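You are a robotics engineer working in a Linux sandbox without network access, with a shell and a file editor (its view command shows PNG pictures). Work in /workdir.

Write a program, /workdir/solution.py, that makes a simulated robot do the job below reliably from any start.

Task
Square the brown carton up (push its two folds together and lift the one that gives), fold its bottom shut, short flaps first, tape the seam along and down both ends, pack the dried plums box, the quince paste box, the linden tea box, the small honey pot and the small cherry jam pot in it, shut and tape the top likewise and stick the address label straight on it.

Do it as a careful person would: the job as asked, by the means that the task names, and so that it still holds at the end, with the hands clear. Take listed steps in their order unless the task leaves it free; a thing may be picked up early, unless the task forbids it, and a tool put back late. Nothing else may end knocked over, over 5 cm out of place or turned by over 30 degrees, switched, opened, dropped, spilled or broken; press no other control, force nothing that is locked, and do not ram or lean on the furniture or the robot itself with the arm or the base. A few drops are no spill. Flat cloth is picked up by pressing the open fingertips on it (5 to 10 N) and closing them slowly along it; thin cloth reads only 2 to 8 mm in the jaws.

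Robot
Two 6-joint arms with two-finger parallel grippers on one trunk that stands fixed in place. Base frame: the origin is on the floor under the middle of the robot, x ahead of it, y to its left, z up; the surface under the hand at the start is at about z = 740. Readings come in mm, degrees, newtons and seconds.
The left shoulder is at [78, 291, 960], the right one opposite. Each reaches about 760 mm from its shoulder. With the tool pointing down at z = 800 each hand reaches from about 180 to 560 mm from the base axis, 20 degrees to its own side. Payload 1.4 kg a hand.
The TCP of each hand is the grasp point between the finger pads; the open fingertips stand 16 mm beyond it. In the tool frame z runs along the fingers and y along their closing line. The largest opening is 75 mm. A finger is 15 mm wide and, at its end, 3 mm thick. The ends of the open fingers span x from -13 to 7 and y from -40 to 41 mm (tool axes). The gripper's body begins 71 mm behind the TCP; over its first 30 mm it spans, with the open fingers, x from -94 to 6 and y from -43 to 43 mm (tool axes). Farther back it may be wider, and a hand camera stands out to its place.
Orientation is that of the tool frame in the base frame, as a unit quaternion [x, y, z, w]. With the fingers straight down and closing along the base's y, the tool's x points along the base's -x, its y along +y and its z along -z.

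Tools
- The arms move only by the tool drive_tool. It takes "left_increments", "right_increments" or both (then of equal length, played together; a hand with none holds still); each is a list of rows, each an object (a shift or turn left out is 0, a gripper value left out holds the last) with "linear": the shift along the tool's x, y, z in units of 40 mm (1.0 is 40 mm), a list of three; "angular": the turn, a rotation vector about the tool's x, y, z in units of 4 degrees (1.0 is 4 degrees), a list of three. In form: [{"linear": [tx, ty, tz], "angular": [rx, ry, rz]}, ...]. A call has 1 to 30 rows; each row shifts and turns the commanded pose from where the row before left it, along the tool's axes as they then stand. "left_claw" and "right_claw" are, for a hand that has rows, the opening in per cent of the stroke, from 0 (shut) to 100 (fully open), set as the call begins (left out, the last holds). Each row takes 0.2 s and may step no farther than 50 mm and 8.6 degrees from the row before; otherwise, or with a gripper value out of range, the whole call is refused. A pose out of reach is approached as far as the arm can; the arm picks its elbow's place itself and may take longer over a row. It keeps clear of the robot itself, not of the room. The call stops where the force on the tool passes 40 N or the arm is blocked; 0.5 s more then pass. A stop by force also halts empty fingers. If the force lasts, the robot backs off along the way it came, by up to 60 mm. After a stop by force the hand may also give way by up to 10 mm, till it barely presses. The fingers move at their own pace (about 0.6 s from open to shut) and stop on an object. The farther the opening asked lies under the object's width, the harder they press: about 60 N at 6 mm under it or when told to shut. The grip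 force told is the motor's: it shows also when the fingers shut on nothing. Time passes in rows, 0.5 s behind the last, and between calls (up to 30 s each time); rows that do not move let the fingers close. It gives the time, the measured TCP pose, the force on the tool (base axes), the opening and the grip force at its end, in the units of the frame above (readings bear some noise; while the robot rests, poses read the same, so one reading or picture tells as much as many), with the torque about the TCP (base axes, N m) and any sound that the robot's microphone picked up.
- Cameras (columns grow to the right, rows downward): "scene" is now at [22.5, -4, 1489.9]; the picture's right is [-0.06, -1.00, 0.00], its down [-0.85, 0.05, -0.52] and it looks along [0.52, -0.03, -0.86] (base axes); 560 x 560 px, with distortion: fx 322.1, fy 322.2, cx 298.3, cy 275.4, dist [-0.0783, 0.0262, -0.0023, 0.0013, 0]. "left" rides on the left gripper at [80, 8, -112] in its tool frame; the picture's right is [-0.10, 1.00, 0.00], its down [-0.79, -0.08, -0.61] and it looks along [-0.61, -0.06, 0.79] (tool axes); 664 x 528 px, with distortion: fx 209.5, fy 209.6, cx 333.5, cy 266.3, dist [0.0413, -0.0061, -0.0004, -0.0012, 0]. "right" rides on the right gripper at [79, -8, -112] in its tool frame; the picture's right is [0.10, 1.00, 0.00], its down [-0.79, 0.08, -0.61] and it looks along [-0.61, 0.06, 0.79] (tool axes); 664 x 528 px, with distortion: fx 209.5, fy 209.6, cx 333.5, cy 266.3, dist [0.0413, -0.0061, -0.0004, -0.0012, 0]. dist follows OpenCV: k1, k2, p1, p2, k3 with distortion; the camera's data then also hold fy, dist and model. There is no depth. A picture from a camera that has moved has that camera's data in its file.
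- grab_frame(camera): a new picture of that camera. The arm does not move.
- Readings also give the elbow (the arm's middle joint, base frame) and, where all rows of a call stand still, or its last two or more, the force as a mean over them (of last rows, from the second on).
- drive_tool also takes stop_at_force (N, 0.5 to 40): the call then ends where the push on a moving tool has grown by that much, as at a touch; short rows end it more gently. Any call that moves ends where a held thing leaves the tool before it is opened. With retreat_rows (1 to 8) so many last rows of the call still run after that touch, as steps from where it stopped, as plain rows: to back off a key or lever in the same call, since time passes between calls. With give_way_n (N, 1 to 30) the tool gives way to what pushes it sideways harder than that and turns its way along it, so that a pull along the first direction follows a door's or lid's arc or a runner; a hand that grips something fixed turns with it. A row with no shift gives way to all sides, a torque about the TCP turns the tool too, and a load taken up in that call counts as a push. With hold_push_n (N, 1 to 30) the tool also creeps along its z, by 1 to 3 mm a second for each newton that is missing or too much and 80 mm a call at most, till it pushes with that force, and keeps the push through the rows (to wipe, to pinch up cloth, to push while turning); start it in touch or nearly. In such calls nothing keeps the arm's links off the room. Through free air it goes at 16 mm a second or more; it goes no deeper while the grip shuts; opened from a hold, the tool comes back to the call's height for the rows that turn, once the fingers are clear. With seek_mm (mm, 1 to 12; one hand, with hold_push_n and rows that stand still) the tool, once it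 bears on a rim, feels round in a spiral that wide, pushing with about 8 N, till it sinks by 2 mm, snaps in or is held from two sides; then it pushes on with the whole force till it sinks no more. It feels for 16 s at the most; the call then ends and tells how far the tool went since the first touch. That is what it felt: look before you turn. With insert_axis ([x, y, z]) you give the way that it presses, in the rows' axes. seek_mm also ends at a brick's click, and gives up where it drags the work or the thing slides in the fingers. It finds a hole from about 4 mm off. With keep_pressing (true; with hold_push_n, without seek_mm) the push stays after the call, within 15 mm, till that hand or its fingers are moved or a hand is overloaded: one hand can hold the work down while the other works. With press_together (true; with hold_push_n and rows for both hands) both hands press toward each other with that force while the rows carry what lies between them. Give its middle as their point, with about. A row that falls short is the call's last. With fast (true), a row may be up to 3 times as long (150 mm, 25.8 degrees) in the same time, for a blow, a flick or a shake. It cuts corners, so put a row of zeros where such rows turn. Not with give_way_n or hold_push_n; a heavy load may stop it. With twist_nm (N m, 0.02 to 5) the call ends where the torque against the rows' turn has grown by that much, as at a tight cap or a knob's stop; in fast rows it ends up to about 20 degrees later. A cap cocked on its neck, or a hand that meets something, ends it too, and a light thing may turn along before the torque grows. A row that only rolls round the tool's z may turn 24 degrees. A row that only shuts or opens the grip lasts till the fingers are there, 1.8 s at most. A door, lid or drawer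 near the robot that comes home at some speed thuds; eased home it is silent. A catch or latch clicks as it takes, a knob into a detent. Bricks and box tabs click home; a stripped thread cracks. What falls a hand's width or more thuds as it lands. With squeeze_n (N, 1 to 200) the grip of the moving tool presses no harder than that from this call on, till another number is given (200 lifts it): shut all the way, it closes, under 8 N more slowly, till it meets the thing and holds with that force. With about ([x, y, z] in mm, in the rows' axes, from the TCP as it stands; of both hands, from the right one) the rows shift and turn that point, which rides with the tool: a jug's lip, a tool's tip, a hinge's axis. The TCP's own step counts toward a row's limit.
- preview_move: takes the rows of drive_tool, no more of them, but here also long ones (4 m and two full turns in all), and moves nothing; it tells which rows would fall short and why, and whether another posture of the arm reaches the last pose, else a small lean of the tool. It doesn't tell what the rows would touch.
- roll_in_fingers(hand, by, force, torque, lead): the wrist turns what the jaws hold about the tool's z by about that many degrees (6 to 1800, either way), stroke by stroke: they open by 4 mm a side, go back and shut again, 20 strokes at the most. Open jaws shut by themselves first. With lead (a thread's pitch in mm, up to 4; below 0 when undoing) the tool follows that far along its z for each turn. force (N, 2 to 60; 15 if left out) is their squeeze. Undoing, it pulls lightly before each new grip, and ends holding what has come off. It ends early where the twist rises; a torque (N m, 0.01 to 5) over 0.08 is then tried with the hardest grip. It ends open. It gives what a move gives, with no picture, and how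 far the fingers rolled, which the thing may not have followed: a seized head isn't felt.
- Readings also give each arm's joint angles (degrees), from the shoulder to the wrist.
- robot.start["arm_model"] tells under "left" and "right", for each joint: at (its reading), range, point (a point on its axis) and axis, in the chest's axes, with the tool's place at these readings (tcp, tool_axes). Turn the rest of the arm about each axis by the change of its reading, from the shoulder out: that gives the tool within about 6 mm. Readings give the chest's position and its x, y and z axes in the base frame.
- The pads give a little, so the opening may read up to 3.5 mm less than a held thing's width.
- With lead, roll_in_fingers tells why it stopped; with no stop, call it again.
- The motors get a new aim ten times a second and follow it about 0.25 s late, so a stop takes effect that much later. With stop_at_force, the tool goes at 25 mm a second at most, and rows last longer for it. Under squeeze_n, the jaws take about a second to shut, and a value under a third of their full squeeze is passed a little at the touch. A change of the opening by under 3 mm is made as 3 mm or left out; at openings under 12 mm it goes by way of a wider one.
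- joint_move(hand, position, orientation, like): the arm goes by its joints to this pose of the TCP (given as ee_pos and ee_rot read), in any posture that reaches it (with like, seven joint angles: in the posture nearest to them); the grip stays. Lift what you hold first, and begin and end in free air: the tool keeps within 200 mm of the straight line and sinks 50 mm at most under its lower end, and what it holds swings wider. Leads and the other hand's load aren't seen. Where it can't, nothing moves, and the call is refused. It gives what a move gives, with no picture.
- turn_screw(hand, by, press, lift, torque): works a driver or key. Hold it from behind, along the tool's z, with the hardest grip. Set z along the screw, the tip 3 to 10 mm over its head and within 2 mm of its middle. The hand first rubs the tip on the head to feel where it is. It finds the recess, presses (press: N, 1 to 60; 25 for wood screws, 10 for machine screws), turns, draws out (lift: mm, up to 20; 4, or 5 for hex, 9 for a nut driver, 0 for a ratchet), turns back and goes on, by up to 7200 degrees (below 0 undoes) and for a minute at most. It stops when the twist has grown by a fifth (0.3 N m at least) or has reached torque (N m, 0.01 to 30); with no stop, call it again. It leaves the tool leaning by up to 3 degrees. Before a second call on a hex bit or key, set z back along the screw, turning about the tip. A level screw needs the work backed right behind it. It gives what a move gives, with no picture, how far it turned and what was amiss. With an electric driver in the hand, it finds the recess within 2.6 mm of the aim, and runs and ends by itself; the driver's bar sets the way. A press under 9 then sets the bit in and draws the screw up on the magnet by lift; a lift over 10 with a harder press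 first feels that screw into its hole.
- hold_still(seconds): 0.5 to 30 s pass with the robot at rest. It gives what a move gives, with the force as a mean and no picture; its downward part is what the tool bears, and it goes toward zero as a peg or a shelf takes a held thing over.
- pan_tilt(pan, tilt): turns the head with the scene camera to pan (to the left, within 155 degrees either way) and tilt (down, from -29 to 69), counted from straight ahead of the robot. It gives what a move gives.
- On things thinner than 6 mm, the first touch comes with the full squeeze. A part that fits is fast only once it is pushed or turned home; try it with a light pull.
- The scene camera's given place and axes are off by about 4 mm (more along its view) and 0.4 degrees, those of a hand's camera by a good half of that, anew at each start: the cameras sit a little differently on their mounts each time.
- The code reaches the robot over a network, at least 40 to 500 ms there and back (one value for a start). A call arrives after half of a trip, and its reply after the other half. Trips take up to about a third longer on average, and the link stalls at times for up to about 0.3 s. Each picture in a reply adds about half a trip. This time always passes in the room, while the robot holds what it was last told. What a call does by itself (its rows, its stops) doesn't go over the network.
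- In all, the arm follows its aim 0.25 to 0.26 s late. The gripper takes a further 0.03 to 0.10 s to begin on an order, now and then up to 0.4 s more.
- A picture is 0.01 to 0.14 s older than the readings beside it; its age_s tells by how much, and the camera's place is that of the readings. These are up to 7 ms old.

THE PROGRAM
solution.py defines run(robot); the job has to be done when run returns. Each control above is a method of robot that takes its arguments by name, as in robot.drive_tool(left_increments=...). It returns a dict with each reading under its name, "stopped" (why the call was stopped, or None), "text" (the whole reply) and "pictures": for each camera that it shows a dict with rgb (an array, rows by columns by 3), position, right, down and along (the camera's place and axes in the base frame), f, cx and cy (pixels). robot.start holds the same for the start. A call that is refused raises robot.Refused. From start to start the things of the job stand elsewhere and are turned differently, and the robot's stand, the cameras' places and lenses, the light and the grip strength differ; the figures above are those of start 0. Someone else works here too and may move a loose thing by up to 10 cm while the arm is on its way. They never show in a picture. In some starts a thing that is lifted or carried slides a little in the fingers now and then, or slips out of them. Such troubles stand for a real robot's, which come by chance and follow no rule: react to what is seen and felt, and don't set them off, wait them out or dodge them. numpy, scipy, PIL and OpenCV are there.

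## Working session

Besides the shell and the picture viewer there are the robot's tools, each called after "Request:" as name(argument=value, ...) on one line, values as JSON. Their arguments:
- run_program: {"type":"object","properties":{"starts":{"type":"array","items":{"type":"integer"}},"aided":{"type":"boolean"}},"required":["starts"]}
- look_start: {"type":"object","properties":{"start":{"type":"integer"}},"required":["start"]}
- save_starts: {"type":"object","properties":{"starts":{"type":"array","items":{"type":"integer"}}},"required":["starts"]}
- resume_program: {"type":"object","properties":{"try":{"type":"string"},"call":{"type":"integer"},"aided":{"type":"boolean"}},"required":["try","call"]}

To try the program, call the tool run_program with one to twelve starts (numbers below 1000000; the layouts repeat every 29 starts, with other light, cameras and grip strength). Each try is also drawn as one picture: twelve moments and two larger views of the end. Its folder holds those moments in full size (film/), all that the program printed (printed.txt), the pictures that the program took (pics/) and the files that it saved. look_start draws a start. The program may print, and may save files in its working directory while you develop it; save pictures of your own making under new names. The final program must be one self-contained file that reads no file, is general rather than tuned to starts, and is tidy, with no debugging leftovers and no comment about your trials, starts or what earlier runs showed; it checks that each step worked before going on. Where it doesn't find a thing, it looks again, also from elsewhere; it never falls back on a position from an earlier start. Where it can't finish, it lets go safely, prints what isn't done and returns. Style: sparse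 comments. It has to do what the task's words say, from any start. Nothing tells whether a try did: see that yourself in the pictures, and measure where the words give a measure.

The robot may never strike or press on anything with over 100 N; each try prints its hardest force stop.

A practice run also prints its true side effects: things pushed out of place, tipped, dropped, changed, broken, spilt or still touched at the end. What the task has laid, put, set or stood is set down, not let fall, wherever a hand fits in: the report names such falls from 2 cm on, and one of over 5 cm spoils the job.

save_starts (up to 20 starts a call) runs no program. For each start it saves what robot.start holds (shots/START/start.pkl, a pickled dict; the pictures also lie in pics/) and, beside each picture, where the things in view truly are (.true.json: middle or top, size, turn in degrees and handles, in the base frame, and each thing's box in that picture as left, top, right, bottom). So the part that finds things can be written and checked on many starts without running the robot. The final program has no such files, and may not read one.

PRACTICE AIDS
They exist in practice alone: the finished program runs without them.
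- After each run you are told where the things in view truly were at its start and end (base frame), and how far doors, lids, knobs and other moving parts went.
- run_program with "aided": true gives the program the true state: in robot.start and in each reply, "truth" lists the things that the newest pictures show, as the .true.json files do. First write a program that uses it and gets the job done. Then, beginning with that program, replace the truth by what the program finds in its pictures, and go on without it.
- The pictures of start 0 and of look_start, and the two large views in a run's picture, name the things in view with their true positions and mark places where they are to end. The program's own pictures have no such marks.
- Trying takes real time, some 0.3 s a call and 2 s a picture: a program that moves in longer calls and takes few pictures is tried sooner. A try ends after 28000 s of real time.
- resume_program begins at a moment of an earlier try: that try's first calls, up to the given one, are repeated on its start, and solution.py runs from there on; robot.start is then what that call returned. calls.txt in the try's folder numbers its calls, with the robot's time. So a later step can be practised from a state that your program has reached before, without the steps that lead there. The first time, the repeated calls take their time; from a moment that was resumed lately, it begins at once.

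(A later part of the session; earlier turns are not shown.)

```bash
cd /workdir; wc -l src/*.py; cat solution.py; ls runs | tail -30
```

```text
   380 src/a_core.py
   209 src/b_motion.py
    58 src/c_carton.py
   224 src/d_view.py
   340 src/e_eyes.py
   151 src/f_plan.py
   281 src/g_hands.py
   273 src/h_folding.py
   253 src/i_taping.py
   299 src/j_job.py
  2468 total
import sys; sys.path[:0]=['/workdir/src','/workdir/dev']
from harness import *
def run(robot): main(robot,most=7,seconds=3200)
105_start64
105_start66
105_start71
105_start72
106_start66
107_start290
107_start295
107_start297
107_start298
107_start305
107_start306
107_start307
107_start308
107_start312
107_start315
107_start317
107_start318
108_start318
109_start290
109_start312
109_start318
109_start320
109_start329
109_start330
109_start331
109_start339
109_start343
109_start345
109_start350
109_start361
```

```bash
cd /workdir; cat src/h_folding.py
```

```text
from g_hands import *


# ---------------------------------------------------------------- squaring, standing up and folding

HANGING = 68      # how steeply the carton hangs from a flap
CREASE_TIME = 10      # seconds that a crease is held so that it sets
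STROKE = np.array([0, 30, 60, 90, 115, 135])
LONG_FOLD, LONG_REST = 76, 43


def stopping(base, tilt, angle, out=0., up=0.):
    """The left hand at the fold that stays on the table."""
    place = xyz(0, 113 + out, up + np.interp(angle, [60, 115], [-2, 0]))
    return base @ tip_at(place, turn(X, -np.interp(angle, [60, 120], [30, 58])) @ DOWN @ turn(Y, tilt), xyz(np.sign(tilt) * -5, 0, 15))


def lifting(base, angle, out=0., up=0.):
    """The right hand at the fold that gives."""
    axes = turn(X, np.interp(angle, [30, 90], [6, -18])) @ turn(Y, -np.interp(angle, [10, 70], [0, 20])) @ DOWN
    place = xyz(0, -110 - out, 6 + up) + turn(X, -angle) @ -Y * 150
    return base @ tip_at(place, axes, xyz(0, 6, np.interp(angle, [2, 60], [3, 5])))


def overfolding(base, angle, out=0.):
    """The right hand on the short wall, pushing the carton past square so that it springs back to square."""
    place = np.array([0, -110, 2]) + turn(X, -angle) @ [0, -128, -2 - out]
    return base @ tip_at(place, turn(X, np.interp(angle, [90, 110, 150], [18, 35, 25])) @ turn(Y, -20) @ DOWN, Z * 15)


def squeezing(base, angle):
    """The right hand's force, along the diagonal so that the carton does not tip."""
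    diagonal = 220 * Y - turn(X, -angle) @ -Y * 150
    size = np.interp(angle, [8, 17, 30, 45, 60, 90], [22, 15, 8.5, 5.5, 4.2, 3.2]) / np.linalg.norm(diagonal, axis=-1)
    return (diagonal * size[..., None] + xyz(0, 0, -np.interp(angle, [20, 60, 90], [0, 1.2, 6]))) @ base[:3, :3].T


def raising(base, goal, share):
    """The upper bottom flap's frame as the carton is swung up (share 0 to 1), set on an edge and tipped upright at goal (1 to 2)."""
    tilt, bend = np.interp(share, [0, 1, 2], [0, HANGING, 90]), np.interp(share, [0, .35, 1, 2], [22, 11, 9, -10])
    start, end = spot(base), spot(goal) - [0, 0, 90]
    end[2] = start[2] + wrap(end[2] - start[2])
    edge = np.array([HALF[2] + FLAP, 0, -OUTSIDE[1]])
    end[:2] += level(end[2])[:2] * (-(turn(Y, HANGING) @ edge)[0] - OUTSIDE[1])
    x, y, yaw = np.moveaxis(start + np.multiply.outer(np.minimum(share, 1), end - start), -1, 0)
    tipping = (turn(Y, np.minimum(tilt, HANGING)) @ edge)[..., 0]
    lift = np.interp(share, [0, .3, .8, 1, 2], [0, 14, 14, -2, 0])
    return stand(x, y, yaw) @ frame(xyz(tipping, 0, lift), turn(Y, tilt)) @ frame([-HALF[2], 0, HALF[1]] - edge, turn(Y, bend))


def raising_pinches():
    along, slant, flip, hinge = ways((-20, 0, 20), range(-40, 41, 10), (0, 180), (26, 34, 42))
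    return frame(xyz(-hinge, along, 0), turn(Z, slant) @ pointing(X, -Z) @ turn(Z, flip)), np.abs(slant) * .08 + np.abs(along) * .03 + hinge * .15


def bars(place, yaws, tilt=0):
    """The closed hand's slanted edge laid level about a place, with its tip toward one of the yaws."""
    sway, yaw = ways(range(-40, 41, 5), yaws)
    axes = turn(Y, 12 * np.abs(np.sin(np.radians(sway))) - tilt) @ turn(X, sway) @ turn(Y, -37.5) @ DOWN @ turn(Z, 180)
    return frame(place, turn(Z, yaw)) @ tip_at(X * 54, axes, [-8, 0, 14])


class Folder(Hands):
    creased = False

    def plan_squaring(self, base):
        angles, tilts = (2, 30, 60, 90), np.array([0, -12, -24, 12])
        left = [(stopping(base, tilts, *key), []) for key in ((2, 6, 40), (2,), (128,), (110, 12, 4), (110, 22, 45))]
        right = [(lifting(base, 2, 12, 40), [])] + [(lifting(base, a), []) for a in angles] + [(overfolding(base, a), []) for a in (90, 128)]
        room, way = self.pick(self.left, left, np.abs(tilts) * .3)
        room = min(room, self.pick(self.right, right)[0])
        return min(room, self.plan_raising(base, base @ stand(-20, 0, 90, 0), [0, .5])[0] + 2) if room > 0 else room, tilts[way]

    def lay_out(self):
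        """Slides the flat carton to where both hands can work on it, and gives the left hand's tilt there."""
        leeway = self.gauge(FLAT_FOOT, ['carton'], 70)
        for least in 8, 5, 3, 2, 2, -999:
            flat, (room, tilt) = self.base @ inverse(LOWER_WALL), self.plan_squaring(self.base)
            fit = min(room, leeway(spot(flat))[0] + 20) - 99 * (abs(spot(flat)[2]) > 20)
            if fit >= least or self.opening > 50 or self.opening > 8 and room > 1:
                break
            better, goal = self.site(leeway, *around([450, -70, 0], (150, 150, 12)), lambda pose: self.plan_squaring(pose @ LOWER_WALL)[0])
            if better < max(fit + 2, 0):
                break
            pairs = [[(x, y, 0), (-x, -y, 0)] for x, y in ((0, 150), (85, 125), (-85, 125), (105, 70), (-105, 70), (105, 0))]
            places, above = self.way(self.gauge(FLAT_FOOT, ['carton'], 110), flat, goal), 25 + 150 * np.sin(np.radians(self.opening))
            self.base = self.drag([self.left, self.right], places, TABLE + 9, pairs, pull=2.5, above=above) @ LOWER_WALL
            self.see_tube()
        enough(room, 'square the carton up')
        return tilt

    def square_up(self):
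        self.see_tube()
        if self.opening > 84:
            return True
        tilt = self.lay_out()
        base, start, left, right, down = self.base, self.opening, self.left, self.right, -Z * 4
        stop, lift = partial(stopping, base, tilt), partial(lifting, base)

        def both(angles, poses, forces, share=1.):
            self.push((left, stop(angles), down - forces * [share, share, 0]), (right, poses, forces), most=30, rest=0)

        for arm, place, out, up in (left, stop, 6, 9), (right, lift, 12, 2):
            self.grip(arm, 0)
            self.come(arm, place(start, out, 40))
            self.slide(arm, place(start, out, up), mm=8)
            self.settle(arm, times=2)
        self.push((left, stop(start, 6, np.array([6, 3, 1, 0, 0, 0])), np.outer([0, 0, 0, .4, .7, 1], down)))
        closing = np.linspace(1, 0, 6)[1:]
        self.push((left, stop(start, closing * 6), down), (right, lift(start, closing * 12)))
        angles = np.full(10, start)
        both(angles, lift(angles), np.outer(np.linspace(.1, 1, 10), squeezing(base, start)))
        angles = np.r_[3:11, 11:31:1.5, 32:91:2]
        angles = angles[angles >= start]
        both(angles, lift(angles), squeezing(base, angles))
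        poses = line(right.goal, overfolding(base, 90), 5, 4)
        both(np.full(len(poses), 90), poses, np.tile(base[:3, 1] * 3.3, (len(poses), 1)))
        angles = np.arange(92, 129, 2)
        forces = (turn(X, -angles) @ xyz(0, np.interp(angles, [92, 128], [0, 2.5]), np.interp(angles, [90, 175], [3.3, 5.5]))[..., None])[..., 0]
        both(angles, overfolding(base, angles), forces @ base[:3, :3].T, .7)
        self.wait(CREASE_TIME)
        self.opening, angles = 92, np.arange(126, 79, -3)
        self.push((left, stop(np.maximum(angles, 110), np.linspace(0, 12, len(angles)), 4)), (right, overfolding(base, angles, 3)))
        self.blocks['carton'] = tube(base, self.opening)
        self.push(*[(arm, line(arm.goal, frame(base[:3, 1] * out + Z * 40) @ arm.goal)) for arm, out in ((left, 10), (right, -30))])

    def plan_raising(self, base, goal, shares=(0, .35, .7, 1, 2)):
        grips, cost = raising_pinches()
        stages = [(raising(base, goal, share) @ grips, []) for share in shares]
        lying = [(pose, half + [8, 0, 0]) for pose, half in tube(base, 90)]
        stages = [(back(stages[0][0], mm), lying) for mm in (75, 0)] + stages[1:] + [(back(stages[-1][0], 60), [])]
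        options = [(*self.pick(arm, stages, cost, width=70), arm) for arm in (self.right, self.left)]
        room, way, arm = max(options, key=lambda option: option[0])
        return room, arm, grips[way]

    def stand_up(self):
        if self.box is not None:
            try:
                self.see_box()
                return True
            except Trouble:
                self.box = None
        self.see_tube()
        if self.opening < 78:
            return self.square_up() and False
        base = self.base @ frame(-Y * HALF[1] * 2 * np.cos(np.radians(self.opening)))
        room, goal = self.site(self.gauge(FOOT, ['carton'], 0), *around([400, -70, 98]), lambda pose: self.plan_raising(base, pose)[0])
        enough(room, 'stand the carton up')
        _, arm, grip = self.plan_raising(base, goal)
        first = raising(base, goal, 0) @ grip
        self.reach(arm, lifted(first, -1), 74, 75)
        self.push((arm, line(arm.goal, first, 1)[:3]), **{arm.side + '_claw': 0})
        if not 1.2 < self.grip(arm, 0) < 7:
            raise Trouble('the fingers have missed the flap')
        self.push((arm, raising(base, goal, np.r_[np.linspace(0, 1, 20)[1:], np.linspace(1, 2, 12)]) @ grip))
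        self.note(lifted(goal, ON_FLAPS - TABLE))
        self.release(arm, 60, 60)

    def swing(self, arm, flap, grip, first, last):
        """Turns a pinched flap, pressing the carton on the table meanwhile."""
        faces = flap_frame(self.box, flap, np.linspace(first, last, int(abs(last - first) / 3) + 2)[1:])
        poses = faces @ grip
        self.push((arm, poses, wrench(poses, faces[:, :3, 3], -Z * 8, faces[:, :3, 0] * 250 * np.sign(last - first))), rest=0)

    def unwind(self, arm, flap, grip, first, last):
        """Back to where the flap will rest, so that it does not throw the carton when it is let go."""
        self.push((arm, flap_frame(self.box, flap, np.linspace(first, last, 8)) @ grip))
        self.release(arm, PINCH_WIDTH, 50)

    def bend_out(self, flap):
        """A flap that leans in would catch the others, or what is packed."""
        def plan(box):
            keys, grips = [(box, angle) for angle in (self.angles[flap], -24, -8)], pinches(self.angles)
            return max([(*self.plan_pinch(arm, flap, keys, grips, np.abs(grips[:, 0, 3]) * .03, 8), arm) for arm in self.arms.values()], key=lambda p: p[0])

        grip, arm = self.ready(plan, [400, -50, 95], wanted=3)
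        self.pinch(arm, flap_frame(self.box, flap, self.angles[flap]) @ grip)
        self.swing(arm, flap, grip, self.angles[flap], -24)
        self.angles[flap] = -7
        self.unwind(arm, flap, grip, -24, -8)
        self.see_box()

    def plan_short(self, box):
        plans = []
        for arm, flap in zip(self.arms.values(), SHORT_FLAPS):
            keys = [(apply(flap_frame(box, flap, angle), [0, 4, 55] if angle else [0, 26, 70]),
                     [*panels(box, {**self.angles, **dict.fromkeys(SHORT_FLAPS, angle)}), screen(box[:3, 3], box[:3, 0])]) for angle in STROKE]
            plans.append(self.stroke(arm, keys))
            if plans[-1][0] < 0:
                break
        return min(room for room, _ in plans) + 3, [axes for _, axes in plans]

    def fold_short(self):
        """Both short flaps at once and well past flat, as they spring back."""
        self.see_box()
        if min(self.angles[flap] for flap in SHORT_FLAPS) > 55:
            return True
        for flap in LONG_FLAPS:
            if self.seen[flap] > (-3 if self.setbacks else 4.5 - 2.5 * flap[1]):
                self.bend_out(flap)
        axes, = self.ready(self.plan_short, [400, -50, 95])
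        box, deepest = self.box, 135 if self.box[2, 3] == ON_FLAPS else 128

        def both(angles, out, force):
            for arm, flap, own in zip(self.arms.values(), SHORT_FLAPS, axes):
                faces = flap_frame(box, flap, np.array(angles, float))
                places = (faces @ frame(xyz(0, 4 + out, 55)))[..., :3, 3]
                yield arm, tip_at(places, blend(own, STROKE, angles)), -faces[:, :3, 1] * np.reshape(force, (-1, 1))

        first = min(0, *self.angles.values())
        for arm, poses, _ in both([first], 30, 0):
            self.grip(arm, 0)
            self.come(arm, poses[0])
        self.push(*both([first] * 5, np.linspace(24, 0, 5), 0))
        self.note(box, dict.fromkeys(SHORT_FLAPS, 78))
        for angles in np.r_[first:60:3], np.r_[60:deepest:3, [deepest] * 4]:
            self.push(*both(angles, 0, np.interp(angles, [0, 45, deepest - 1, deepest], [.5, 2, 2, 5])), rest=0)
            if max(np.linalg.norm(gap(arm.pose, arm.goal)[:3]) for arm in self.arms.values()) > 42:
                raise Trouble('the short flaps are caught')
        self.push(*both(np.linspace(deepest, 50, 16), 5, 0))
        with suppress(Trouble):
            self.push(*[(arm, line(arm.goal, frame(Z * 50 + box[:3, 0] * SIGN[arm.side] * 30) @ arm.goal)) for arm in self.arms.values()])

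    def plan_long(self, box, flap):
        """The left hand turns the flap by its end; while the other long flap is still up, the right holds the short ones down."""
        grips, flat = end_pinches(), dict.fromkeys(SHORT_FLAPS, 88)
        keys = [(box, angle) for angle in (self.angles[flap], 36, LONG_FOLD, LONG_REST)]
        room, grip = self.plan_pinch(self.left, flap, keys, grips, (grips[:, 2, 3] < 50) * 2., 8, flat)
        if room < 0 or max(self.angles[other] for other in LONG_FLAPS) > 22:
            return room, grip, None
        holds = box @ bars([8, -16 * flap[1], 45], (-10, 0, 10), 8)
        near = [*panels(box, {**self.angles, flap: 30})[6:], *self.balls_at(self.left, flap_frame(box, flap, np.array([0, 36])) @ grip, width=3)]
        spare, hold = self.pick(self.right, [(holds, near), (lifted(holds, 45), near), (frame(Z * 100 - box[:3, 0] * 25) @ holds, near)], excuse=0, press=5)
        return min(room, spare + 2), grip, holds[hold]

    def fold_long(self, flap, wish):
        self.see_box()
        if self.angles[flap] > 22:
            return True
        grip, bar = self.ready(lambda box: self.plan_long(box, flap), wish)
        box, left, right, start = self.box, self.left, self.right, self.angles[flap]
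        self.pinch(left, flap_frame(box, flap, start) @ grip)
        if bar is not None:
            above, heights = frame(Z * 100 - box[:3, 0] * 25) @ bar, np.arange(40, -1, -4)
            self.grip(right, 0)
            self.come(right, above)
            self.slide(right, lifted(bar, 45))
            self.settle(right)
            self.push((right, lifted(bar, heights), np.outer(np.interp(heights, [0, 35], [5, 0]), -Z)))
        self.angles[flap], self.creased = LONG_REST - 6, False
        self.swing(left, flap, grip, start, 36)
        if bar is not None:
            self.slide(right, lifted(bar, 45), above)
            self.park(right)
        self.swing(left, flap, grip, 36, LONG_FOLD)
        self.seen.update(dict.fromkeys(SHORT_FLAPS, 86))
        self.note(box, dict.fromkeys(SHORT_FLAPS, 86))
        self.unwind(left, flap, grip, LONG_FOLD, LONG_REST)

    def crease(self):
        """Presses both long flaps flat once, so that they come to rest close enough for the fingers to span them."""
        holds = np.concatenate([self.box @ bars([x, 0, OUTSIDE[2]], (-100, -90, -80, 80, 90, 100)) for x in (0, -30, 30)])
        stages = [(lifted(holds, 90), []), (holds, moved(self.box, [cuboid(-OUTSIDE, OUTSIDE - Z * 14)]))]
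        room, way, arm = max([(*self.pick(arm, stages, np.arange(len(holds)) * 2 / len(holds), excuse=0, press=12), arm) for arm in self.arms.values()], key=lambda p: p[0])
        self.creased = True
        if room > 2:
            heights = np.arange(80, -1, -4)
            poses, middles = lifted(holds[way], heights), apply(holds[way], [-51, 0, -19]) + np.outer(heights, Z)
            self.grip(arm, 0)
            self.come(arm, lifted(holds[way], 90))
            self.note(self.box, dict.fromkeys(LONG_FLAPS, 48))
            self.push((arm, poses, wrench(poses, middles, np.outer(np.interp(heights, [0, 50, 70], [15, 10, 0]), -Z))), rest=0)
            self.push((arm, poses[::-1], wrench(poses, middles, np.outer(np.interp(heights, [0, 30], [12, 0]), -Z))[::-1]))
```

```bash
cd /workdir; cat src/i_taping.py
```

```text
from h_folding import *


# ---------------------------------------------------------------- taping and turning over

ROLLER, ROLLER_RADIUS, HUB = np.array([206., -33, 29]), 12, drum(100, 26, 36.5, 53, 54)
TOP_START = ROLLER_RADIUS * np.pi / 2      # distances along the roller's way, from the first edge
TOP_END = TOP_START + 2 * OUTSIDE[0]
LAST_WALL, TAIL = TOP_END + TOP_START, 47
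CORNER_WIDTH, TURNING_HEIGHT, SQUEEZE = 62, TABLE + 198, 10


def tape_way(distance):
    """The roller's axis and the way that it presses, in the carton's frame."""
    normal = turn(Y, np.interp(distance, [0, TOP_START, TOP_END, LAST_WALL], [0, 90, 90, 180])) @ X
    along = np.interp(distance, [TOP_START, TOP_END], [-OUTSIDE[0], OUTSIDE[0]])
    return xyz(along, 0, OUTSIDE[2] + np.minimum(distance, 0) - np.maximum(distance - LAST_WALL, 0)) - normal * ROLLER_RADIUS, normal


def gun_at(box, distance, tilt, out=0.):
    axis, normal = tape_way(distance)
    return box @ tip_at(axis - normal * np.expand_dims(out, -1), np.c_[-Z, -X, Y] @ turn(Z, -tilt), ROLLER)


def roofs():
    """The open fingers astride the seam."""
    along, lean, flip = ways((60, 48, 72, 82), (28, 20, 34), (180, 0))
    return tip_at(xyz(along, 0, OUTSIDE[2]), turn(Y, lean) @ DOWN @ turn(Z, flip)), np.abs(along - 60) * .15 + (lean > 28) * 3 + (flip == 0) * 8


def roofing(box, hold, heights):
    return frame(np.multiply.outer(heights, Z + box[:3, 0] * .22)) @ hold


def cornering(corner, way, share, out=0.):
    """The open fingers astride an upright edge; the hand dips toward the table before the carton is turned and after."""
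    yaw, skew, flip, before, after = way
    inward = unit([-corner[0], -corner[1], 0])
    axes = turn(Z, yaw) @ pointing(inward, np.cross(Z, inward)) @ turn(Z, skew)
    middle = (OUTSIDE - np.abs(axes[..., 1]) * CORNER_WIDTH / 2) * [*corner, 0]
    return tip_at(middle, axes @ turn(Y, before * (1 - share) - after * share) @ turn(Z, flip), xyz(-1, 0, 14 + out))


def tumbling(box, goal, share, height):
    """The carton on its way to goal, turned over about a diagonal."""
    start, diagonal = spot(box), OUTSIDE * [1, -1, 0]
    step = spot(goal) - start - [0, 0, 2 * heading(diagonal)]
    step[2] = wrap(step[2], 180)
    return stand(*np.moveaxis(start + np.multiply.outer(share, step), -1, 0), height) @ frame(axes=turn(diagonal, 180 * np.asarray(share)))


class Taper(Folder):
    taped = False

    def gun_site(self, needs, ignore=()):
        """A place for the gun, out of the carton's way."""
        gun, places = self.gun, ways(range(170, 640, 15), range(-670, -300, 15), range(-180, 180, 10)).T
        corners = np.vstack([apply(pose, HULL * half) for pose, half in gun.body])
        inmost = (stand(*places.T)[:, 1] @ np.c_[corners, np.ones(len(corners))].T).max(1)
        middles = (stand(*places.T) @ np.r_[gun.middle, 1])[:, :2]
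        crowding = sum(np.linalg.norm(middles - thing.pose[:2, 3], axis=1) < 150 for thing in self.goods if thing.name in ignore)
        return self.free_site(gun, places, np.interp(inmost, [-480, -400, -200], [0, 60, 660]) + crowding * 15, needs, ignore)

    def carry_gun(self, goal):
        """To the goal, or to a place on the way if no one grasp will do for both."""
        gun, (tools, cost) = self.gun, grasps(self.gun)
        room, way = self.plan_taking(gun, [gun.pose, goal], tools, cost)
        grasp = tools[way] if room > 1 else self.choose_grasp(gun, tools, cost)
        if room <= 1:
            room, way = self.plan_taking(gun, goal, tools, cost)
            enough(room, 'set the tape gun down')
            goal = self.gun_site([grasp, tools[way]])
        self.take_up(gun, grasp)
        self.put_down(self.right, goal)

    def plan_taping(self, box):
        first, last = ways((5, 10, 15), (-62, -56, -68))
        keys = ((-TAIL, first, 24), (-TAIL, first, 0), (TOP_START / 2, first, 8), (125, first, 0), (190, (first + last) / 2, 0),
                (TOP_END - 9, last, 0), (LAST_WALL, last, 4), (LAST_WALL + TAIL, last, 0), (LAST_WALL + TAIL, last, 28))
        poses, held = [gun_at(box, *key) @ TAPING_GRASP for key in keys], dict(thing=self.gun, grasp=TAPING_GRASP, width=22)
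        room, way = self.pick(self.right, [(pose, solid(box)) for pose in poses], np.abs(first - 5) * .1 + np.abs(last + 62) * .4, **held)
        taking = self.balls_at(self.right, back(self.gun.set_aside @ TAPING_GRASP, np.array([0, STAND_OFF])), width=56)
        room = min(room, box_distance(taking, *solid(box, 65)[0]).min() - 3)
        if room < 0:
            return room, None, None, None
        right = self.balls_at(self.right, np.array(poses)[:, way], **held)
        holds, cost = roofs()
        stages = [(roofing(box, box @ holds, 72), []), (box @ holds, [*solid(box), right[1], right[3]])]
        spare, roof = self.pick(self.left, stages, cost, width=75, press=20)
        axes = ATTITUDES[ATTITUDES[:, 2, 2] < -.45]
        rests = np.concatenate([tip_at(apply(box, [along, -52, OUTSIDE[2]]), axes) for along in (10, -40, 55, 92)])
        stages = [(lifted(rests, 25), [right[5]]), (rests, [*solid(box), *right[5:8]])]
        more, rest = self.pick(self.left, stages, rests[:, 2, 2] * 4 + 4, press=12)
        return min(room, spare, more), (first[way], last[way]), box @ holds[roof], rests[rest]

    def inspect_gun(self):
        """Measures with the hand's camera how the gun sits in the fingers."""
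        def seat(values):
            return nudge(frame(TAPING_GRASP[:3, 3]), values) @ frame(-TAPING_GRASP[:3, 3])

        with self.right.as_if(load=NO_LOAD):
            view, gun = self.look('right'), self.right.pose @ inverse(TAPING_GRASP)
        fits = [fit([view], lambda v: moved(gun @ seat(v), HUB), [x, 0, 0, 0, pitch, 0], [6, 1.5, 3, 1.5, 6, 1.5], 'red', (24, 16, 10, 6, 4, 3), step=3)
                for x, pitch in ((0, 0), (12, 0), (0, 10), (0, -10))]
        values, share = next((found for found in fits if found[1] > .6), fits[0])
        if share > .6:
            self.right.hold(self.gun, inverse(seat(values)) @ TAPING_GRASP)
        if share <= .6 or (np.abs(values) > [18, 5, 10, 5, 10, 5]).any():
            raise Trouble('the tape gun has slipped in the fingers')

    def roller(self, box):
        return apply(inverse(box) @ self.right.pose @ inverse(self.right.grasp), ROLLER)

    def felt(self, box, distance, flex):
        """The carton's frame by where the pressed roller rests."""
        axis, normal = tape_way(distance)
        return box @ frame(normal * ((self.roller(box) - axis) @ normal - flex))

    def roll(self, box, distances, tilts, forces, outs=0., step=3):
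        """A few rows at a time, steering the roller back to its way."""
        arm, (distances, tilts, forces, outs) = self.right, np.broadcast_arrays(np.atleast_1d(distances), tilts, forces, outs)
        (axes, normals), poses = tape_way(distances), gun_at(box, distances, tilts, outs) @ arm.grasp
        ways = normals @ box[:3, :3].T
        loads = wrench(poses, apply(box, axes), ways * forces[:, None])
        for first in range(0, len(poses), step):
            last = min(first + step, len(poses)) - 1
            self.push((arm, poses[first:last + 1], loads[first:last + 1]), rest=0)
            arm.correct(apply(inverse(arm.grasp), ROLLER), ways[last] if forces[last] else None)
            if (self.roller(box) - axes[last]) @ normals[last] > 14:
                raise Trouble('the roller has left the carton')

    def round_edge(self, box, first, last, tilt):
        """Through the air, as a pressed roller would shoot over the edge."""
        self.roll(box, first, tilt, [1.5, 0], [0, 2], step=2)
        self.roll(box, np.linspace(first, last, 10)[1:], tilt, 0, [4, 6, 6, 6, 6, 6, 5, 4, 3])
        self.roll(box, last, tilt, [0, 0, 1, 2.5, 4], [3, 1, 0, 0, 0], step=1)

    def lay_tape(self, tilts, roof, rest):
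        """One strip up a wall, along the seam and down the other wall; whether each stretch was heard to run off unbroken."""
        def stretch(*way, **options):
            before = len(self.sounds)
            self.roll(box, *way, **options)
            heard.append('rip' in self.sounds[before:])

        box, left, right, (first, last), heard = self.box, self.left, self.right, tilts, []
        self.grip(left, 75)
        self.come(left, roofing(box, roof, 72))
        heights = np.arange(70, -1, -5)
        self.push((left, roofing(box, roof, heights), np.outer(np.interp(heights, [0, 45, 55], [20, 4, 0]), -Z)))
        if not -24 < gap(roof, left.pose)[2] < 12:
            raise Trouble('the flaps do not go down')
        self.note(box, dict.fromkeys(FLAPS, 90))
        self.seen.update(dict.fromkeys(SHORT_FLAPS, 90))
        self.come(right, gun_at(box, -TAIL, first, 24) @ right.grasp)
        self.inspect_gun()
        self.slide(right, gun_at(box, -TAIL, first, 14) @ right.grasp, mm=6)
        self.settle(right)
        self.roll(box, -TAIL, first, [0, 0, 0, 1, 2.5, 4, 4, 4], [9, 4, 0, 0, 0, 0, 0, 0], step=2)
        box, self.sounds = self.felt(box, -TAIL, 3), []
        stretch(np.linspace(3 - TAIL, -10, 12), first, 4)
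        self.round_edge(box, -10, TOP_START + 11, first)
        stretch(np.arange(TOP_START + 16, 125, 5), first, 6, step=4)
        self.lean_on(left, 16, 0)
        self.slide(left, lifted(left.goal, 40))
        self.park(left)
        distances = np.linspace(125, TOP_END - 9, 24)
        stretch(distances, np.interp(distances, [130, TOP_END - 9], tilts), 6, step=4)
        self.roll(box, TOP_END - 9, last, [3, 1], step=2)
        box = self.felt(box, TOP_END - 9, 1)
        self.grip(left, 0)
        self.come(left, lifted(rest, 25))
        self.slide(left, rest, mm=5)
        self.lean_on(left, 0, 12)
        self.round_edge(box, TOP_END - 9, LAST_WALL + 15, last)
        stretch(np.linspace(LAST_WALL + 18, LAST_WALL + TAIL, 10), last, 4, step=2)
        whole = all(heard) and 'snap' not in self.sounds
        self.roll(box, LAST_WALL + TAIL, last, [3, 2, 1, 0], step=2)
        self.roll(box, LAST_WALL + TAIL, last, 0, np.arange(4, 30, 5))
        self.lean_on(left, 12, 0)
        self.slide(left, lifted(rest, 40))
        self.park(left)
        return whole

    def tape_up(self, wish):
        gun = self.gun
        self.see_box()
        cover = self.tape_cover()
        self.sealed = cover > .4
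        if self.taped and cover > .9:
            return True
        if not self.sealed:
            self.note(self.box, {flap: min(self.angles[flap], 52) for flap in LONG_FLAPS})
        plan = self.ready(self.plan_taping, wish)
        if not self.creased:
            return self.crease()
        self.see(gun)
        if self.plan_taking(gun, gun.pose, TAPING_GRASP)[0] < 1:
            gun.set_aside = self.gun_site([self.choose_grasp(gun, *grasps(gun)), TAPING_GRASP])
            return self.carry_gun(gun.set_aside)
        self.take_up(gun, TAPING_GRASP)
        self.inspect_gun()
        self.taped = self.lay_tape(*plan)
        self.put_down(self.right, gun.set_aside)

    def plan_turning(self, box, goal):
        turns = ways((-20, -10, 0, 10, 20), (-20, -10, 0, 10, 20), (0, 180), (0, 10, 20, 30, 40), (10, 20, 30, 40))
        cost = np.abs(turns[:2]).sum(0) * .15 + turns[3:].sum(0) * .03
        keys = [(0, ON_FLAPS, 45), (0, ON_FLAPS, 0), *[(share, TURNING_HEIGHT, 0) for share in np.linspace(0, 1, 7)], (1, ON_FLAPS, 0), (1, ON_BOTTOM, 0), (1, ON_BOTTOM, 45)]
        room, picked = ROOMY, []
        for arm, corner in (self.left, (1, -1)), (self.right, (-1, 1)):
            stages = [(pose @ cornering(corner, turns, share, out), moved(pose, [cuboid(-OUTSIDE - Z * FLAP, OUTSIDE)]))
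                      for share, height, out in keys for pose in [tumbling(box, goal, share, height)]]
            spare, way = self.pick(arm, stages, cost, excuse=24, width=CORNER_WIDTH)
            room = min(room, spare)
            picked.append((arm, corner, turns[:, way]))
            if room < 0:
                break
        return room, picked

    def turn_over(self):
        """Between the open fingers of both hands, which hold two opposite edges."""
        self.see_box()
        if not self.sealed:
            return True
        ahead = [15, 0, 62]
        room, goal = self.site(self.gauge(FOOT, ['carton'], 10), *around([420, -15, 68], (90, 150, 30)),
                               lambda pose: self.plan_turning(stand(*spot(pose) + ahead, ON_FLAPS), pose)[0])
        enough(room, 'turn the carton over')
        picked, = self.ready(lambda box: self.plan_turning(box, goal), spot(goal) + ahead, (90, 90, 24))
        box = self.box

        def both(shares, heights, outs, forces):
            shares, heights, outs, forces = np.broadcast_arrays(np.atleast_1d(shares), heights, outs, forces)
            poses = tumbling(box, goal, shares, heights)
            self.push(*[(arm, poses @ cornering(corner, way, shares, outs), poses[:, :3, :3] @ unit(OUTSIDE * [*corner, 0]) * -forces[:, None])
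                        for arm, corner, way in picked], regardless=True)
            apart, meant = (np.linalg.norm(gap(*pair)[:3]) for pair in ((self.left.pose, self.right.pose), (self.left.goal, self.right.goal)))
            if apart < meant - 22:
                raise Trouble('the carton has slipped from the hands')

        for arm, corner, way in picked:
            self.grip(arm, CORNER_WIDTH)
            self.come(arm, box @ cornering(corner, way, 0, 45))
        both(0, ON_FLAPS, np.linspace(38, 0, 7), 0)
        both(0, ON_FLAPS, 0, np.linspace(0, SQUEEZE, 5)[1:])
        both(0, np.linspace(ON_FLAPS, TURNING_HEIGHT, 9)[1:], 0, SQUEEZE)
        both(np.linspace(0, .5, 19)[1:], TURNING_HEIGHT, 0, SQUEEZE)
        self.sealed, self.taped, self.seen = False, False, dict.fromkeys(FLAPS, 0.)
        self.note(lifted(goal, ON_BOTTOM - TABLE), self.seen)
        both(np.linspace(.5, 1, 19)[1:], TURNING_HEIGHT, 0, SQUEEZE)
        both(1, np.linspace(TURNING_HEIGHT, ON_BOTTOM - 3, 16)[1:], 0, SQUEEZE)
        both(1, ON_BOTTOM, 0, np.linspace(SQUEEZE, 0, 5)[1:])
        both(1, ON_BOTTOM, np.linspace(5, 45, 6), 0)
```

```bash
cd /workdir; cat src/b_motion.py src/c_carton.py
```

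```text
from a_core import *


# ---------------------------------------------------------------- moving

class Mover:
    """Both arms, and the blocks that free moves keep clear of."""

    def __init__(self, robot):
        self.robot, self.reply = robot, robot.start
        self.arms = {side: Arm(robot.start, side) for side in SIDES}
        self.left, self.right = self.arms['left'], self.arms['right']
        self.blocks = {'table': [block(frame([650, 0, TABLE - 50]), [800, 2000, 100])]}
        self.dice, self.sounds = np.random.default_rng(0), []

    def take(self, reply):
        self.reply = reply
        self.sounds += [sound for sound in ('rip', 'snap') for row in reply['text'].split('\n') if row.startswith('heard') and sound in row]
        for arm in self.arms.values():
            arm.read(reply)
        return reply

    def wait(self, seconds):
        self.take(self.robot.hold_still(seconds=seconds))

    def other(self, arm):
        return self.right if arm is self.left else self.left

    def self_room(self, arm, q):
        """The robot keeps clear of itself by its readings."""
        balls = arm.balls(q - arm.offset)
        balls[..., :3] = apply(inverse(arm.base), balls[..., :3])
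        body = np.min([box_distance(balls[:, 10:], *b).min(-1) for b in BODY], 0)
        return np.minimum(body - 31, ball_distance(balls[:, LINK_BALLS:], balls[:, :5]) - 15)

    def distance(self, balls, ignore=()):
        return np.min([box_distance(balls, *b).min(-1) for name, blocks in self.blocks.items() if name not in ignore for b in blocks], 0)

    def room(self, arm, q, margin=18):
        """For each row of joint angles, the clearance in mm beyond the margins."""
        balls, other = arm.balls(q), self.other(arm)
        return np.min([self.self_room(arm, q), ball_distance(balls, other.balls(other.aim)) - 35, self.distance(balls) - margin], 0)

    def drive(self, paths, leads=None, rest=2, preview=False, regardless=False, **options):
        """Plays joint paths, one for each arm that moves. With preview, it moves nothing and returns False if the robot objects."""
        length = max(map(len, paths.values())) + rest
        plan = {arm: np.array([padded(paths.get(arm, [arm.aim]), length), padded((leads or {}).get(arm, [arm.lead]), length)]) for arm in self.arms.values()}
        saved = {arm: dict(vars(arm)) for arm in paths}
        rows, steps = {arm: [arm.sent] for arm in paths}, {arm: arm.rows(*plan[arm]) for arm in paths}
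        for i, arm in itertools.product(range(length), paths):
            rows[arm] += padded(steps[arm][i], max(len(s[i]) for s in steps.values()))
        count = len(rows[arm]) - 1
        for i, part in enumerate(np.array_split(np.arange(count), -(-count // 30))):
            call = {arm.side + '_increments': [increment(*rows[arm][k:k + 2]) for k in part] for arm in paths}
            if preview and not i and 'fall short' in self.robot.preview_move(**call)['text']:
                for arm in paths:
                    vars(arm).update(saved[arm])
                return False
            reply = self.take(self.robot.drive_tool(**call, **options))
            if reply['stopped'] or 'out of reach' in reply['text']:
                for arm in plan:
                    arm.reset(None if reply['stopped'] else reached(arm, rows[arm][part[0]:part[-1] + 2], reply['text']) if arm in paths else arm.sent)
                return self.resume(plan, reply['stopped'] or 'an arm fell short of its path', regardless)
        return True

    def resume(self, plan, reason, regardless):
        """Goes on after a harmless stop. A command that leads the arm by much may count as blocked or out of reach; it then presses less."""
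        done = sum(np.abs(path - arm.q).sum(1) for arm, (path, _) in plan.items()).argmin()
        most = max(np.abs(lead[done:]).max() for _, lead in plan.values())
        pressing = most > 2.5 and ('blocked' in reason or 'fell short' in reason)
        if not (pressing or regardless and 'left the tool' in reason):
            raise (FellShort if 'fell short' in reason else Trouble)(reason)
        return self.drive({arm: path[done:] for arm, (path, _) in plan.items()},
                          {arm: lead[done:] * (.75 if pressing else 1) for arm, (_, lead) in plan.items()}, regardless=regardless)

    def anchor(self, arm, q=None):
        """Makes the robot's commanded pose known again, here or close by; for a hand in free air."""
        if q is not None:
            arm.rows([np.clip(q, *(arm.limits + arm.offset[:, None] + [8, -4]).T)], [np.zeros(6)])
        arm.sent = arm.nominal(arm.sent_q)
        spin = Rotation.from_matrix(arm.sent[:3, :3]).as_quat()
        self.take(self.robot.joint_move(hand=arm.side, position=arm.sent[:3, 3].tolist(), orientation=spin.tolist()))
        arm.anchored = True

    def push(self, *moves, most=MOST_LEAD, **options):
        """Each move is (arm, poses) or (arm, poses, forces that the tool is to exert along them)."""
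        paths, leads = {}, {}
        for arm, poses, *forces in moves:
            paths[arm] = arm.solve(poses)
            if paths[arm] is None:
                raise Trouble('the %s hand cannot reach along its path' % arm.side)
            lead = arm.give(paths[arm], np.asarray(forces[0] if forces else np.zeros(3), float))
            leads[arm] = lead * most / np.abs(lead).max(1, keepdims=True, initial=most)
        return self.drive(paths, leads, **options)

    def slide(self, arm, *poses, mm=12, **options):
        return self.push((arm, route([arm.goal, *poses], mm)), **options)

    def roomier(self, arm, pose, highest=60):
        """The nearest pose, from this one back or up, that leaves room for the errors of a free move."""
        behind, above = ways(range(0, 61, 12), range(0, highest + 1, 12))
        poses = lifted(back(pose, behind), above)
        q, reach = arm.joints(poses)
        room = np.minimum(self.room(arm, q), 0) + np.minimum(reach - 6, 0) - 999 * ((reach < 2) | (np.abs(q - q[0]).max(1) > highest / 6 + 20))
        return poses[(room - (behind + above) / 20).argmax()]

    def travel(self, arm, goal, pace=6):
        """A free move around the known blocks, to joint angles."""
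        start = self.roomier(arm, arm.goal, 200)
        if not np.allclose(start, arm.goal):
            with suppress(FellShort):
                self.drive({arm: arm.joints(line(arm.goal, start, 12))[0]}, {arm: [np.zeros(6)]})
        ends = np.minimum(self.room(arm, [arm.aim, goal]), 0)

        def free(a, b):
            path = joint_line(a, b, 2.5)
            near = np.linalg.norm(arm.forward(path)[:, None, :3, 3] - arm.forward([arm.aim, goal])[:, :3, 3], axis=-1)
            return (self.room(arm, path) >= np.minimum(ends - 3 + near / 8, 0).min(-1)).all()

        for stops in itertools.islice(self.detours(arm, goal, free), 16):
            arm.bias = np.zeros(6)
            path = np.vstack([joint_line(a, b, pace) for a, b in zip(stops, stops[1:])])
            if self.drive({arm: path}, {arm: [np.zeros(6)]}, preview=True):
                return arm.anchored or self.anchor(arm)
            if not arm.anchored:
                self.anchor(arm, arm.joints(start)[0])
                return self.travel(arm, goal, pace)
        raise Trouble('no free way for the %s hand' % arm.side)

    def come(self, arm, pose):
        """To a pose in free air, exactly."""
        near = self.roomier(arm, pose)
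        if arm.solve([pose, near]) is None:
            raise Trouble('the %s hand cannot reach a pose' % arm.side)
        self.travel(arm, arm.solve(near))
        self.settle(arm, 3)
        if not np.allclose(near, pose):
            self.slide(arm, pose)
        self.settle(arm, times=2)

    def detours(self, arm, goal, free):
        """Free ways, as lists of postures, the shorter first. Those that swing a load upward come last."""
        def length(stops):
            return np.linalg.norm(np.diff(stops, axis=0) * [1.5, 1.5, 1, .7, .5, .3], axis=1).sum()

        def usable(vias):
            vias = np.clip(vias, *(arm.limits + arm.offset[:, None] + [3, -3]).T)
            return [via for some in np.array_split(vias, len(vias) // 50 + 1) for via in some[self.room(arm, some) > 0]]

        def leg(a, b):
            if (*a, *b) not in known:
                known[(*a, *b)] = free(a, b)
            return known[(*a, *b)]

        start, known = arm.aim, {}
        if free(start, goal):
            yield [start, goal]
        spread = self.dice.normal(size=(500, 6)) * [14, 18, 20, 22, 15, 20] * self.dice.uniform(.3, 2, (500, 1))
        behind, above = ways((0, 50), (40, 80, 130))
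        outs, ins = [usable(arm.joints(lifted(back(arm.forward(end), behind), above))[0]) for end in (start, goal)]
        every = outs + ins + usable(start + (goal - start) * self.dice.uniform(size=(500, 1)) + spread + [0, -10, -8, 0, 0, 0])
        for steepest in (-.3, .2, 1) if arm.thing else (1,):
            vias = sorted((via for via in every if arm.forward(via)[2, 2] <= steepest), key=lambda via: length([start, via, goal]))
            routes = sorted([[start, via, goal] for via in vias] + [[start, a, b, goal] for a in outs for b in ins], key=length)
            yield from (stops for stops in routes if all(map(leg, stops, stops[1:])))
            pairs = itertools.product([via for via in vias if leg(start, via)][:20], [via for via in vias if leg(via, goal)][:20])
            yield from ([start, a, b, goal] for a, b in pairs if leg(a, b))

    def grip(self, arm, mm, **options):
        self.take(self.robot.drive_tool(**{arm.side + '_increments': [{}], arm.side + '_claw': mm / .75}, **options))
        for each in self.arms.values() if self.reply['stopped'] else ():
            each.reset()
        arm.anchored &= 'out of reach' not in self.reply['text']
        arm.asked, before = mm, mm
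        for _ in range(6):
            if abs(arm.width - before) < .4:
                break
            before = arm.width
            self.wait(.5)
        return arm.width

    def settle(self, arm, mm=1.5, times=4):
        """Takes out what friction and sag have left of the error, in free air."""
        least, most = arm.bias - MOST_BIAS / 2, arm.bias + MOST_BIAS / 2
        for _ in range(times):
            error = arm.aim - arm.q
            if np.linalg.norm(gap(arm.pose, arm.goal) * [1, 1, 1, 1.5, 1.5, 1.5]) < mm:
                return
            off = np.abs(error) > .12
            turned = off & (arm.rub * error < 0)
            arm.bias = np.clip(arm.bias + error * (off & ~turned) * .9, least, most)
            arm.rub = np.where(off, np.sign(error), arm.rub)
            self.drive({arm: [arm.aim]}, rest=1)


def reached(arm, poses, text):
    """The commanded pose after a call that has ended at a row that fell short."""
    for side, row, mm in sorted(re.findall(r'(\w+) hand out of reach.*?row (\d+).*?short by ([\d.]+) mm', text), key=lambda found: found[0] != arm.side):
        a, b = poses[int(row) - 1:int(row) + 1]
        return nudge(b, gap(b, a) * min(1, float(mm) / (np.linalg.norm(gap(a, b)[:3]) + 1e-6)) * (side == arm.side))
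    return poses[-1]


def padded(rows, count):
    return list(rows) + [rows[-1]] * (count - len(rows))


def joint_line(a, b, degrees):
    return np.linspace(a, b, int(np.abs((b - a) * [1.3, 1.3, 1, .8, .8, .6]).max() / degrees) + 2)[1:]
from b_motion import *


# ---------------------------------------------------------------- the carton

HALF = np.array([111.7, 76.5, 50.5])      # to the middle of the card; x runs along the seam
FLAP, CARD = 75.5, 3.5
OUTSIDE = HALF + CARD / 2
ON_FLAPS, ON_BOTTOM = TABLE + HALF[2] + FLAP, TABLE + OUTSIDE[2]      # heights of its middle
SHORT_FLAPS, LONG_FLAPS = ((1, 0), (-1, 0)), ((0, 1), (0, -1))
FLAPS = SHORT_FLAPS + LONG_FLAPS
FOOT = [cuboid([-OUTSIDE[0], -OUTSIDE[1], 0], [OUTSIDE[0], OUTSIDE[1], 100])]


def flat_carton():
    """Seen with the long wall of its lower layer on the left; x runs from its bottom flaps to its top flaps."""
    blocks = []
    for a, b, wall in (([-35, 1.75], [185, 1.75], 50.7), ([-185, 11], [35, 11], 50.7), ([35, 11], [185, 5.5], 47.2), ([-185, 7], [-35, 1.75], 47.2)):
        a, b = np.r_[0, a], np.r_[0, b]
        middle, width = frame((a + b) / 2, np.c_[X, unit(b - a), np.cross(X, unit(b - a))]), np.linalg.norm(b - a)
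        blocks.append(block(middle, [2 * wall, width, CARD]))
        blocks += [block(middle @ frame(X * end * (wall + FLAP / 2)), [FLAP, width - 6, CARD]) for end in (-1, 1)]
    return blocks


FLAT, FLAT_FOOT = flat_carton(), [cuboid([-126, -185, 0], [126, 185, 8])]
LOWER_WALL = frame([0, 75, 0])      # in the frame of the flat carton


def tube(base, angle):
    """The carton lying on a long wall, whose middle is at base, and opened by this angle."""
    rise = turn(X, -angle) @ -Y * 2 * HALF[1]
    a, b = np.array([[0, HALF[0], CARD / 2], [0, -HALF[0], CARD / 2]])
    corners = [a, b, b + rise, a + rise]
    return [block(base @ frame((p + q) / 2, np.c_[X, unit(q - p), np.cross(X, unit(q - p))]), [2 * (HALF[2] + FLAP), np.linalg.norm(q - p), CARD])
            for p, q in zip(corners, corners[1:] + corners[:1])]


def flap_frame(box, flap, angle):
    """At an upper flap's hinge: x along it, y out of the flap's outer face, z toward its free edge."""
    out = np.array([*flap, 0.])
    return box @ frame(out * HALF + Z * (HALF[2] - CARD * abs(flap[0])), np.c_[np.cross(out, Z), out, Z] @ turn(X, angle))


def panels(box, angles):
    """The walls, down to the table, and then the upper flaps as blocks."""
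    walls, flaps = [], []
    for flap in FLAPS:
        width, hinge = 2 * HALF[abs(flap[0])], flap_frame(box, flap, 0)
        depth = hinge[2, 3] - TABLE
        walls.append(block(hinge @ frame([0, 0, -depth / 2]), [width + CARD, CARD, depth]))
        flaps.append(block(flap_frame(box, flap, angles[flap]) @ frame([0, 0, FLAP / 2]), [width - 7, CARD, FLAP]))
    return walls + flaps


def solid(box, above=0.):
    """The standing carton as one block, up to so far above its walls."""
    return moved(box, [cuboid([-OUTSIDE[0], -OUTSIDE[1], TABLE - box[2, 3]], OUTSIDE + Z * above)])
```

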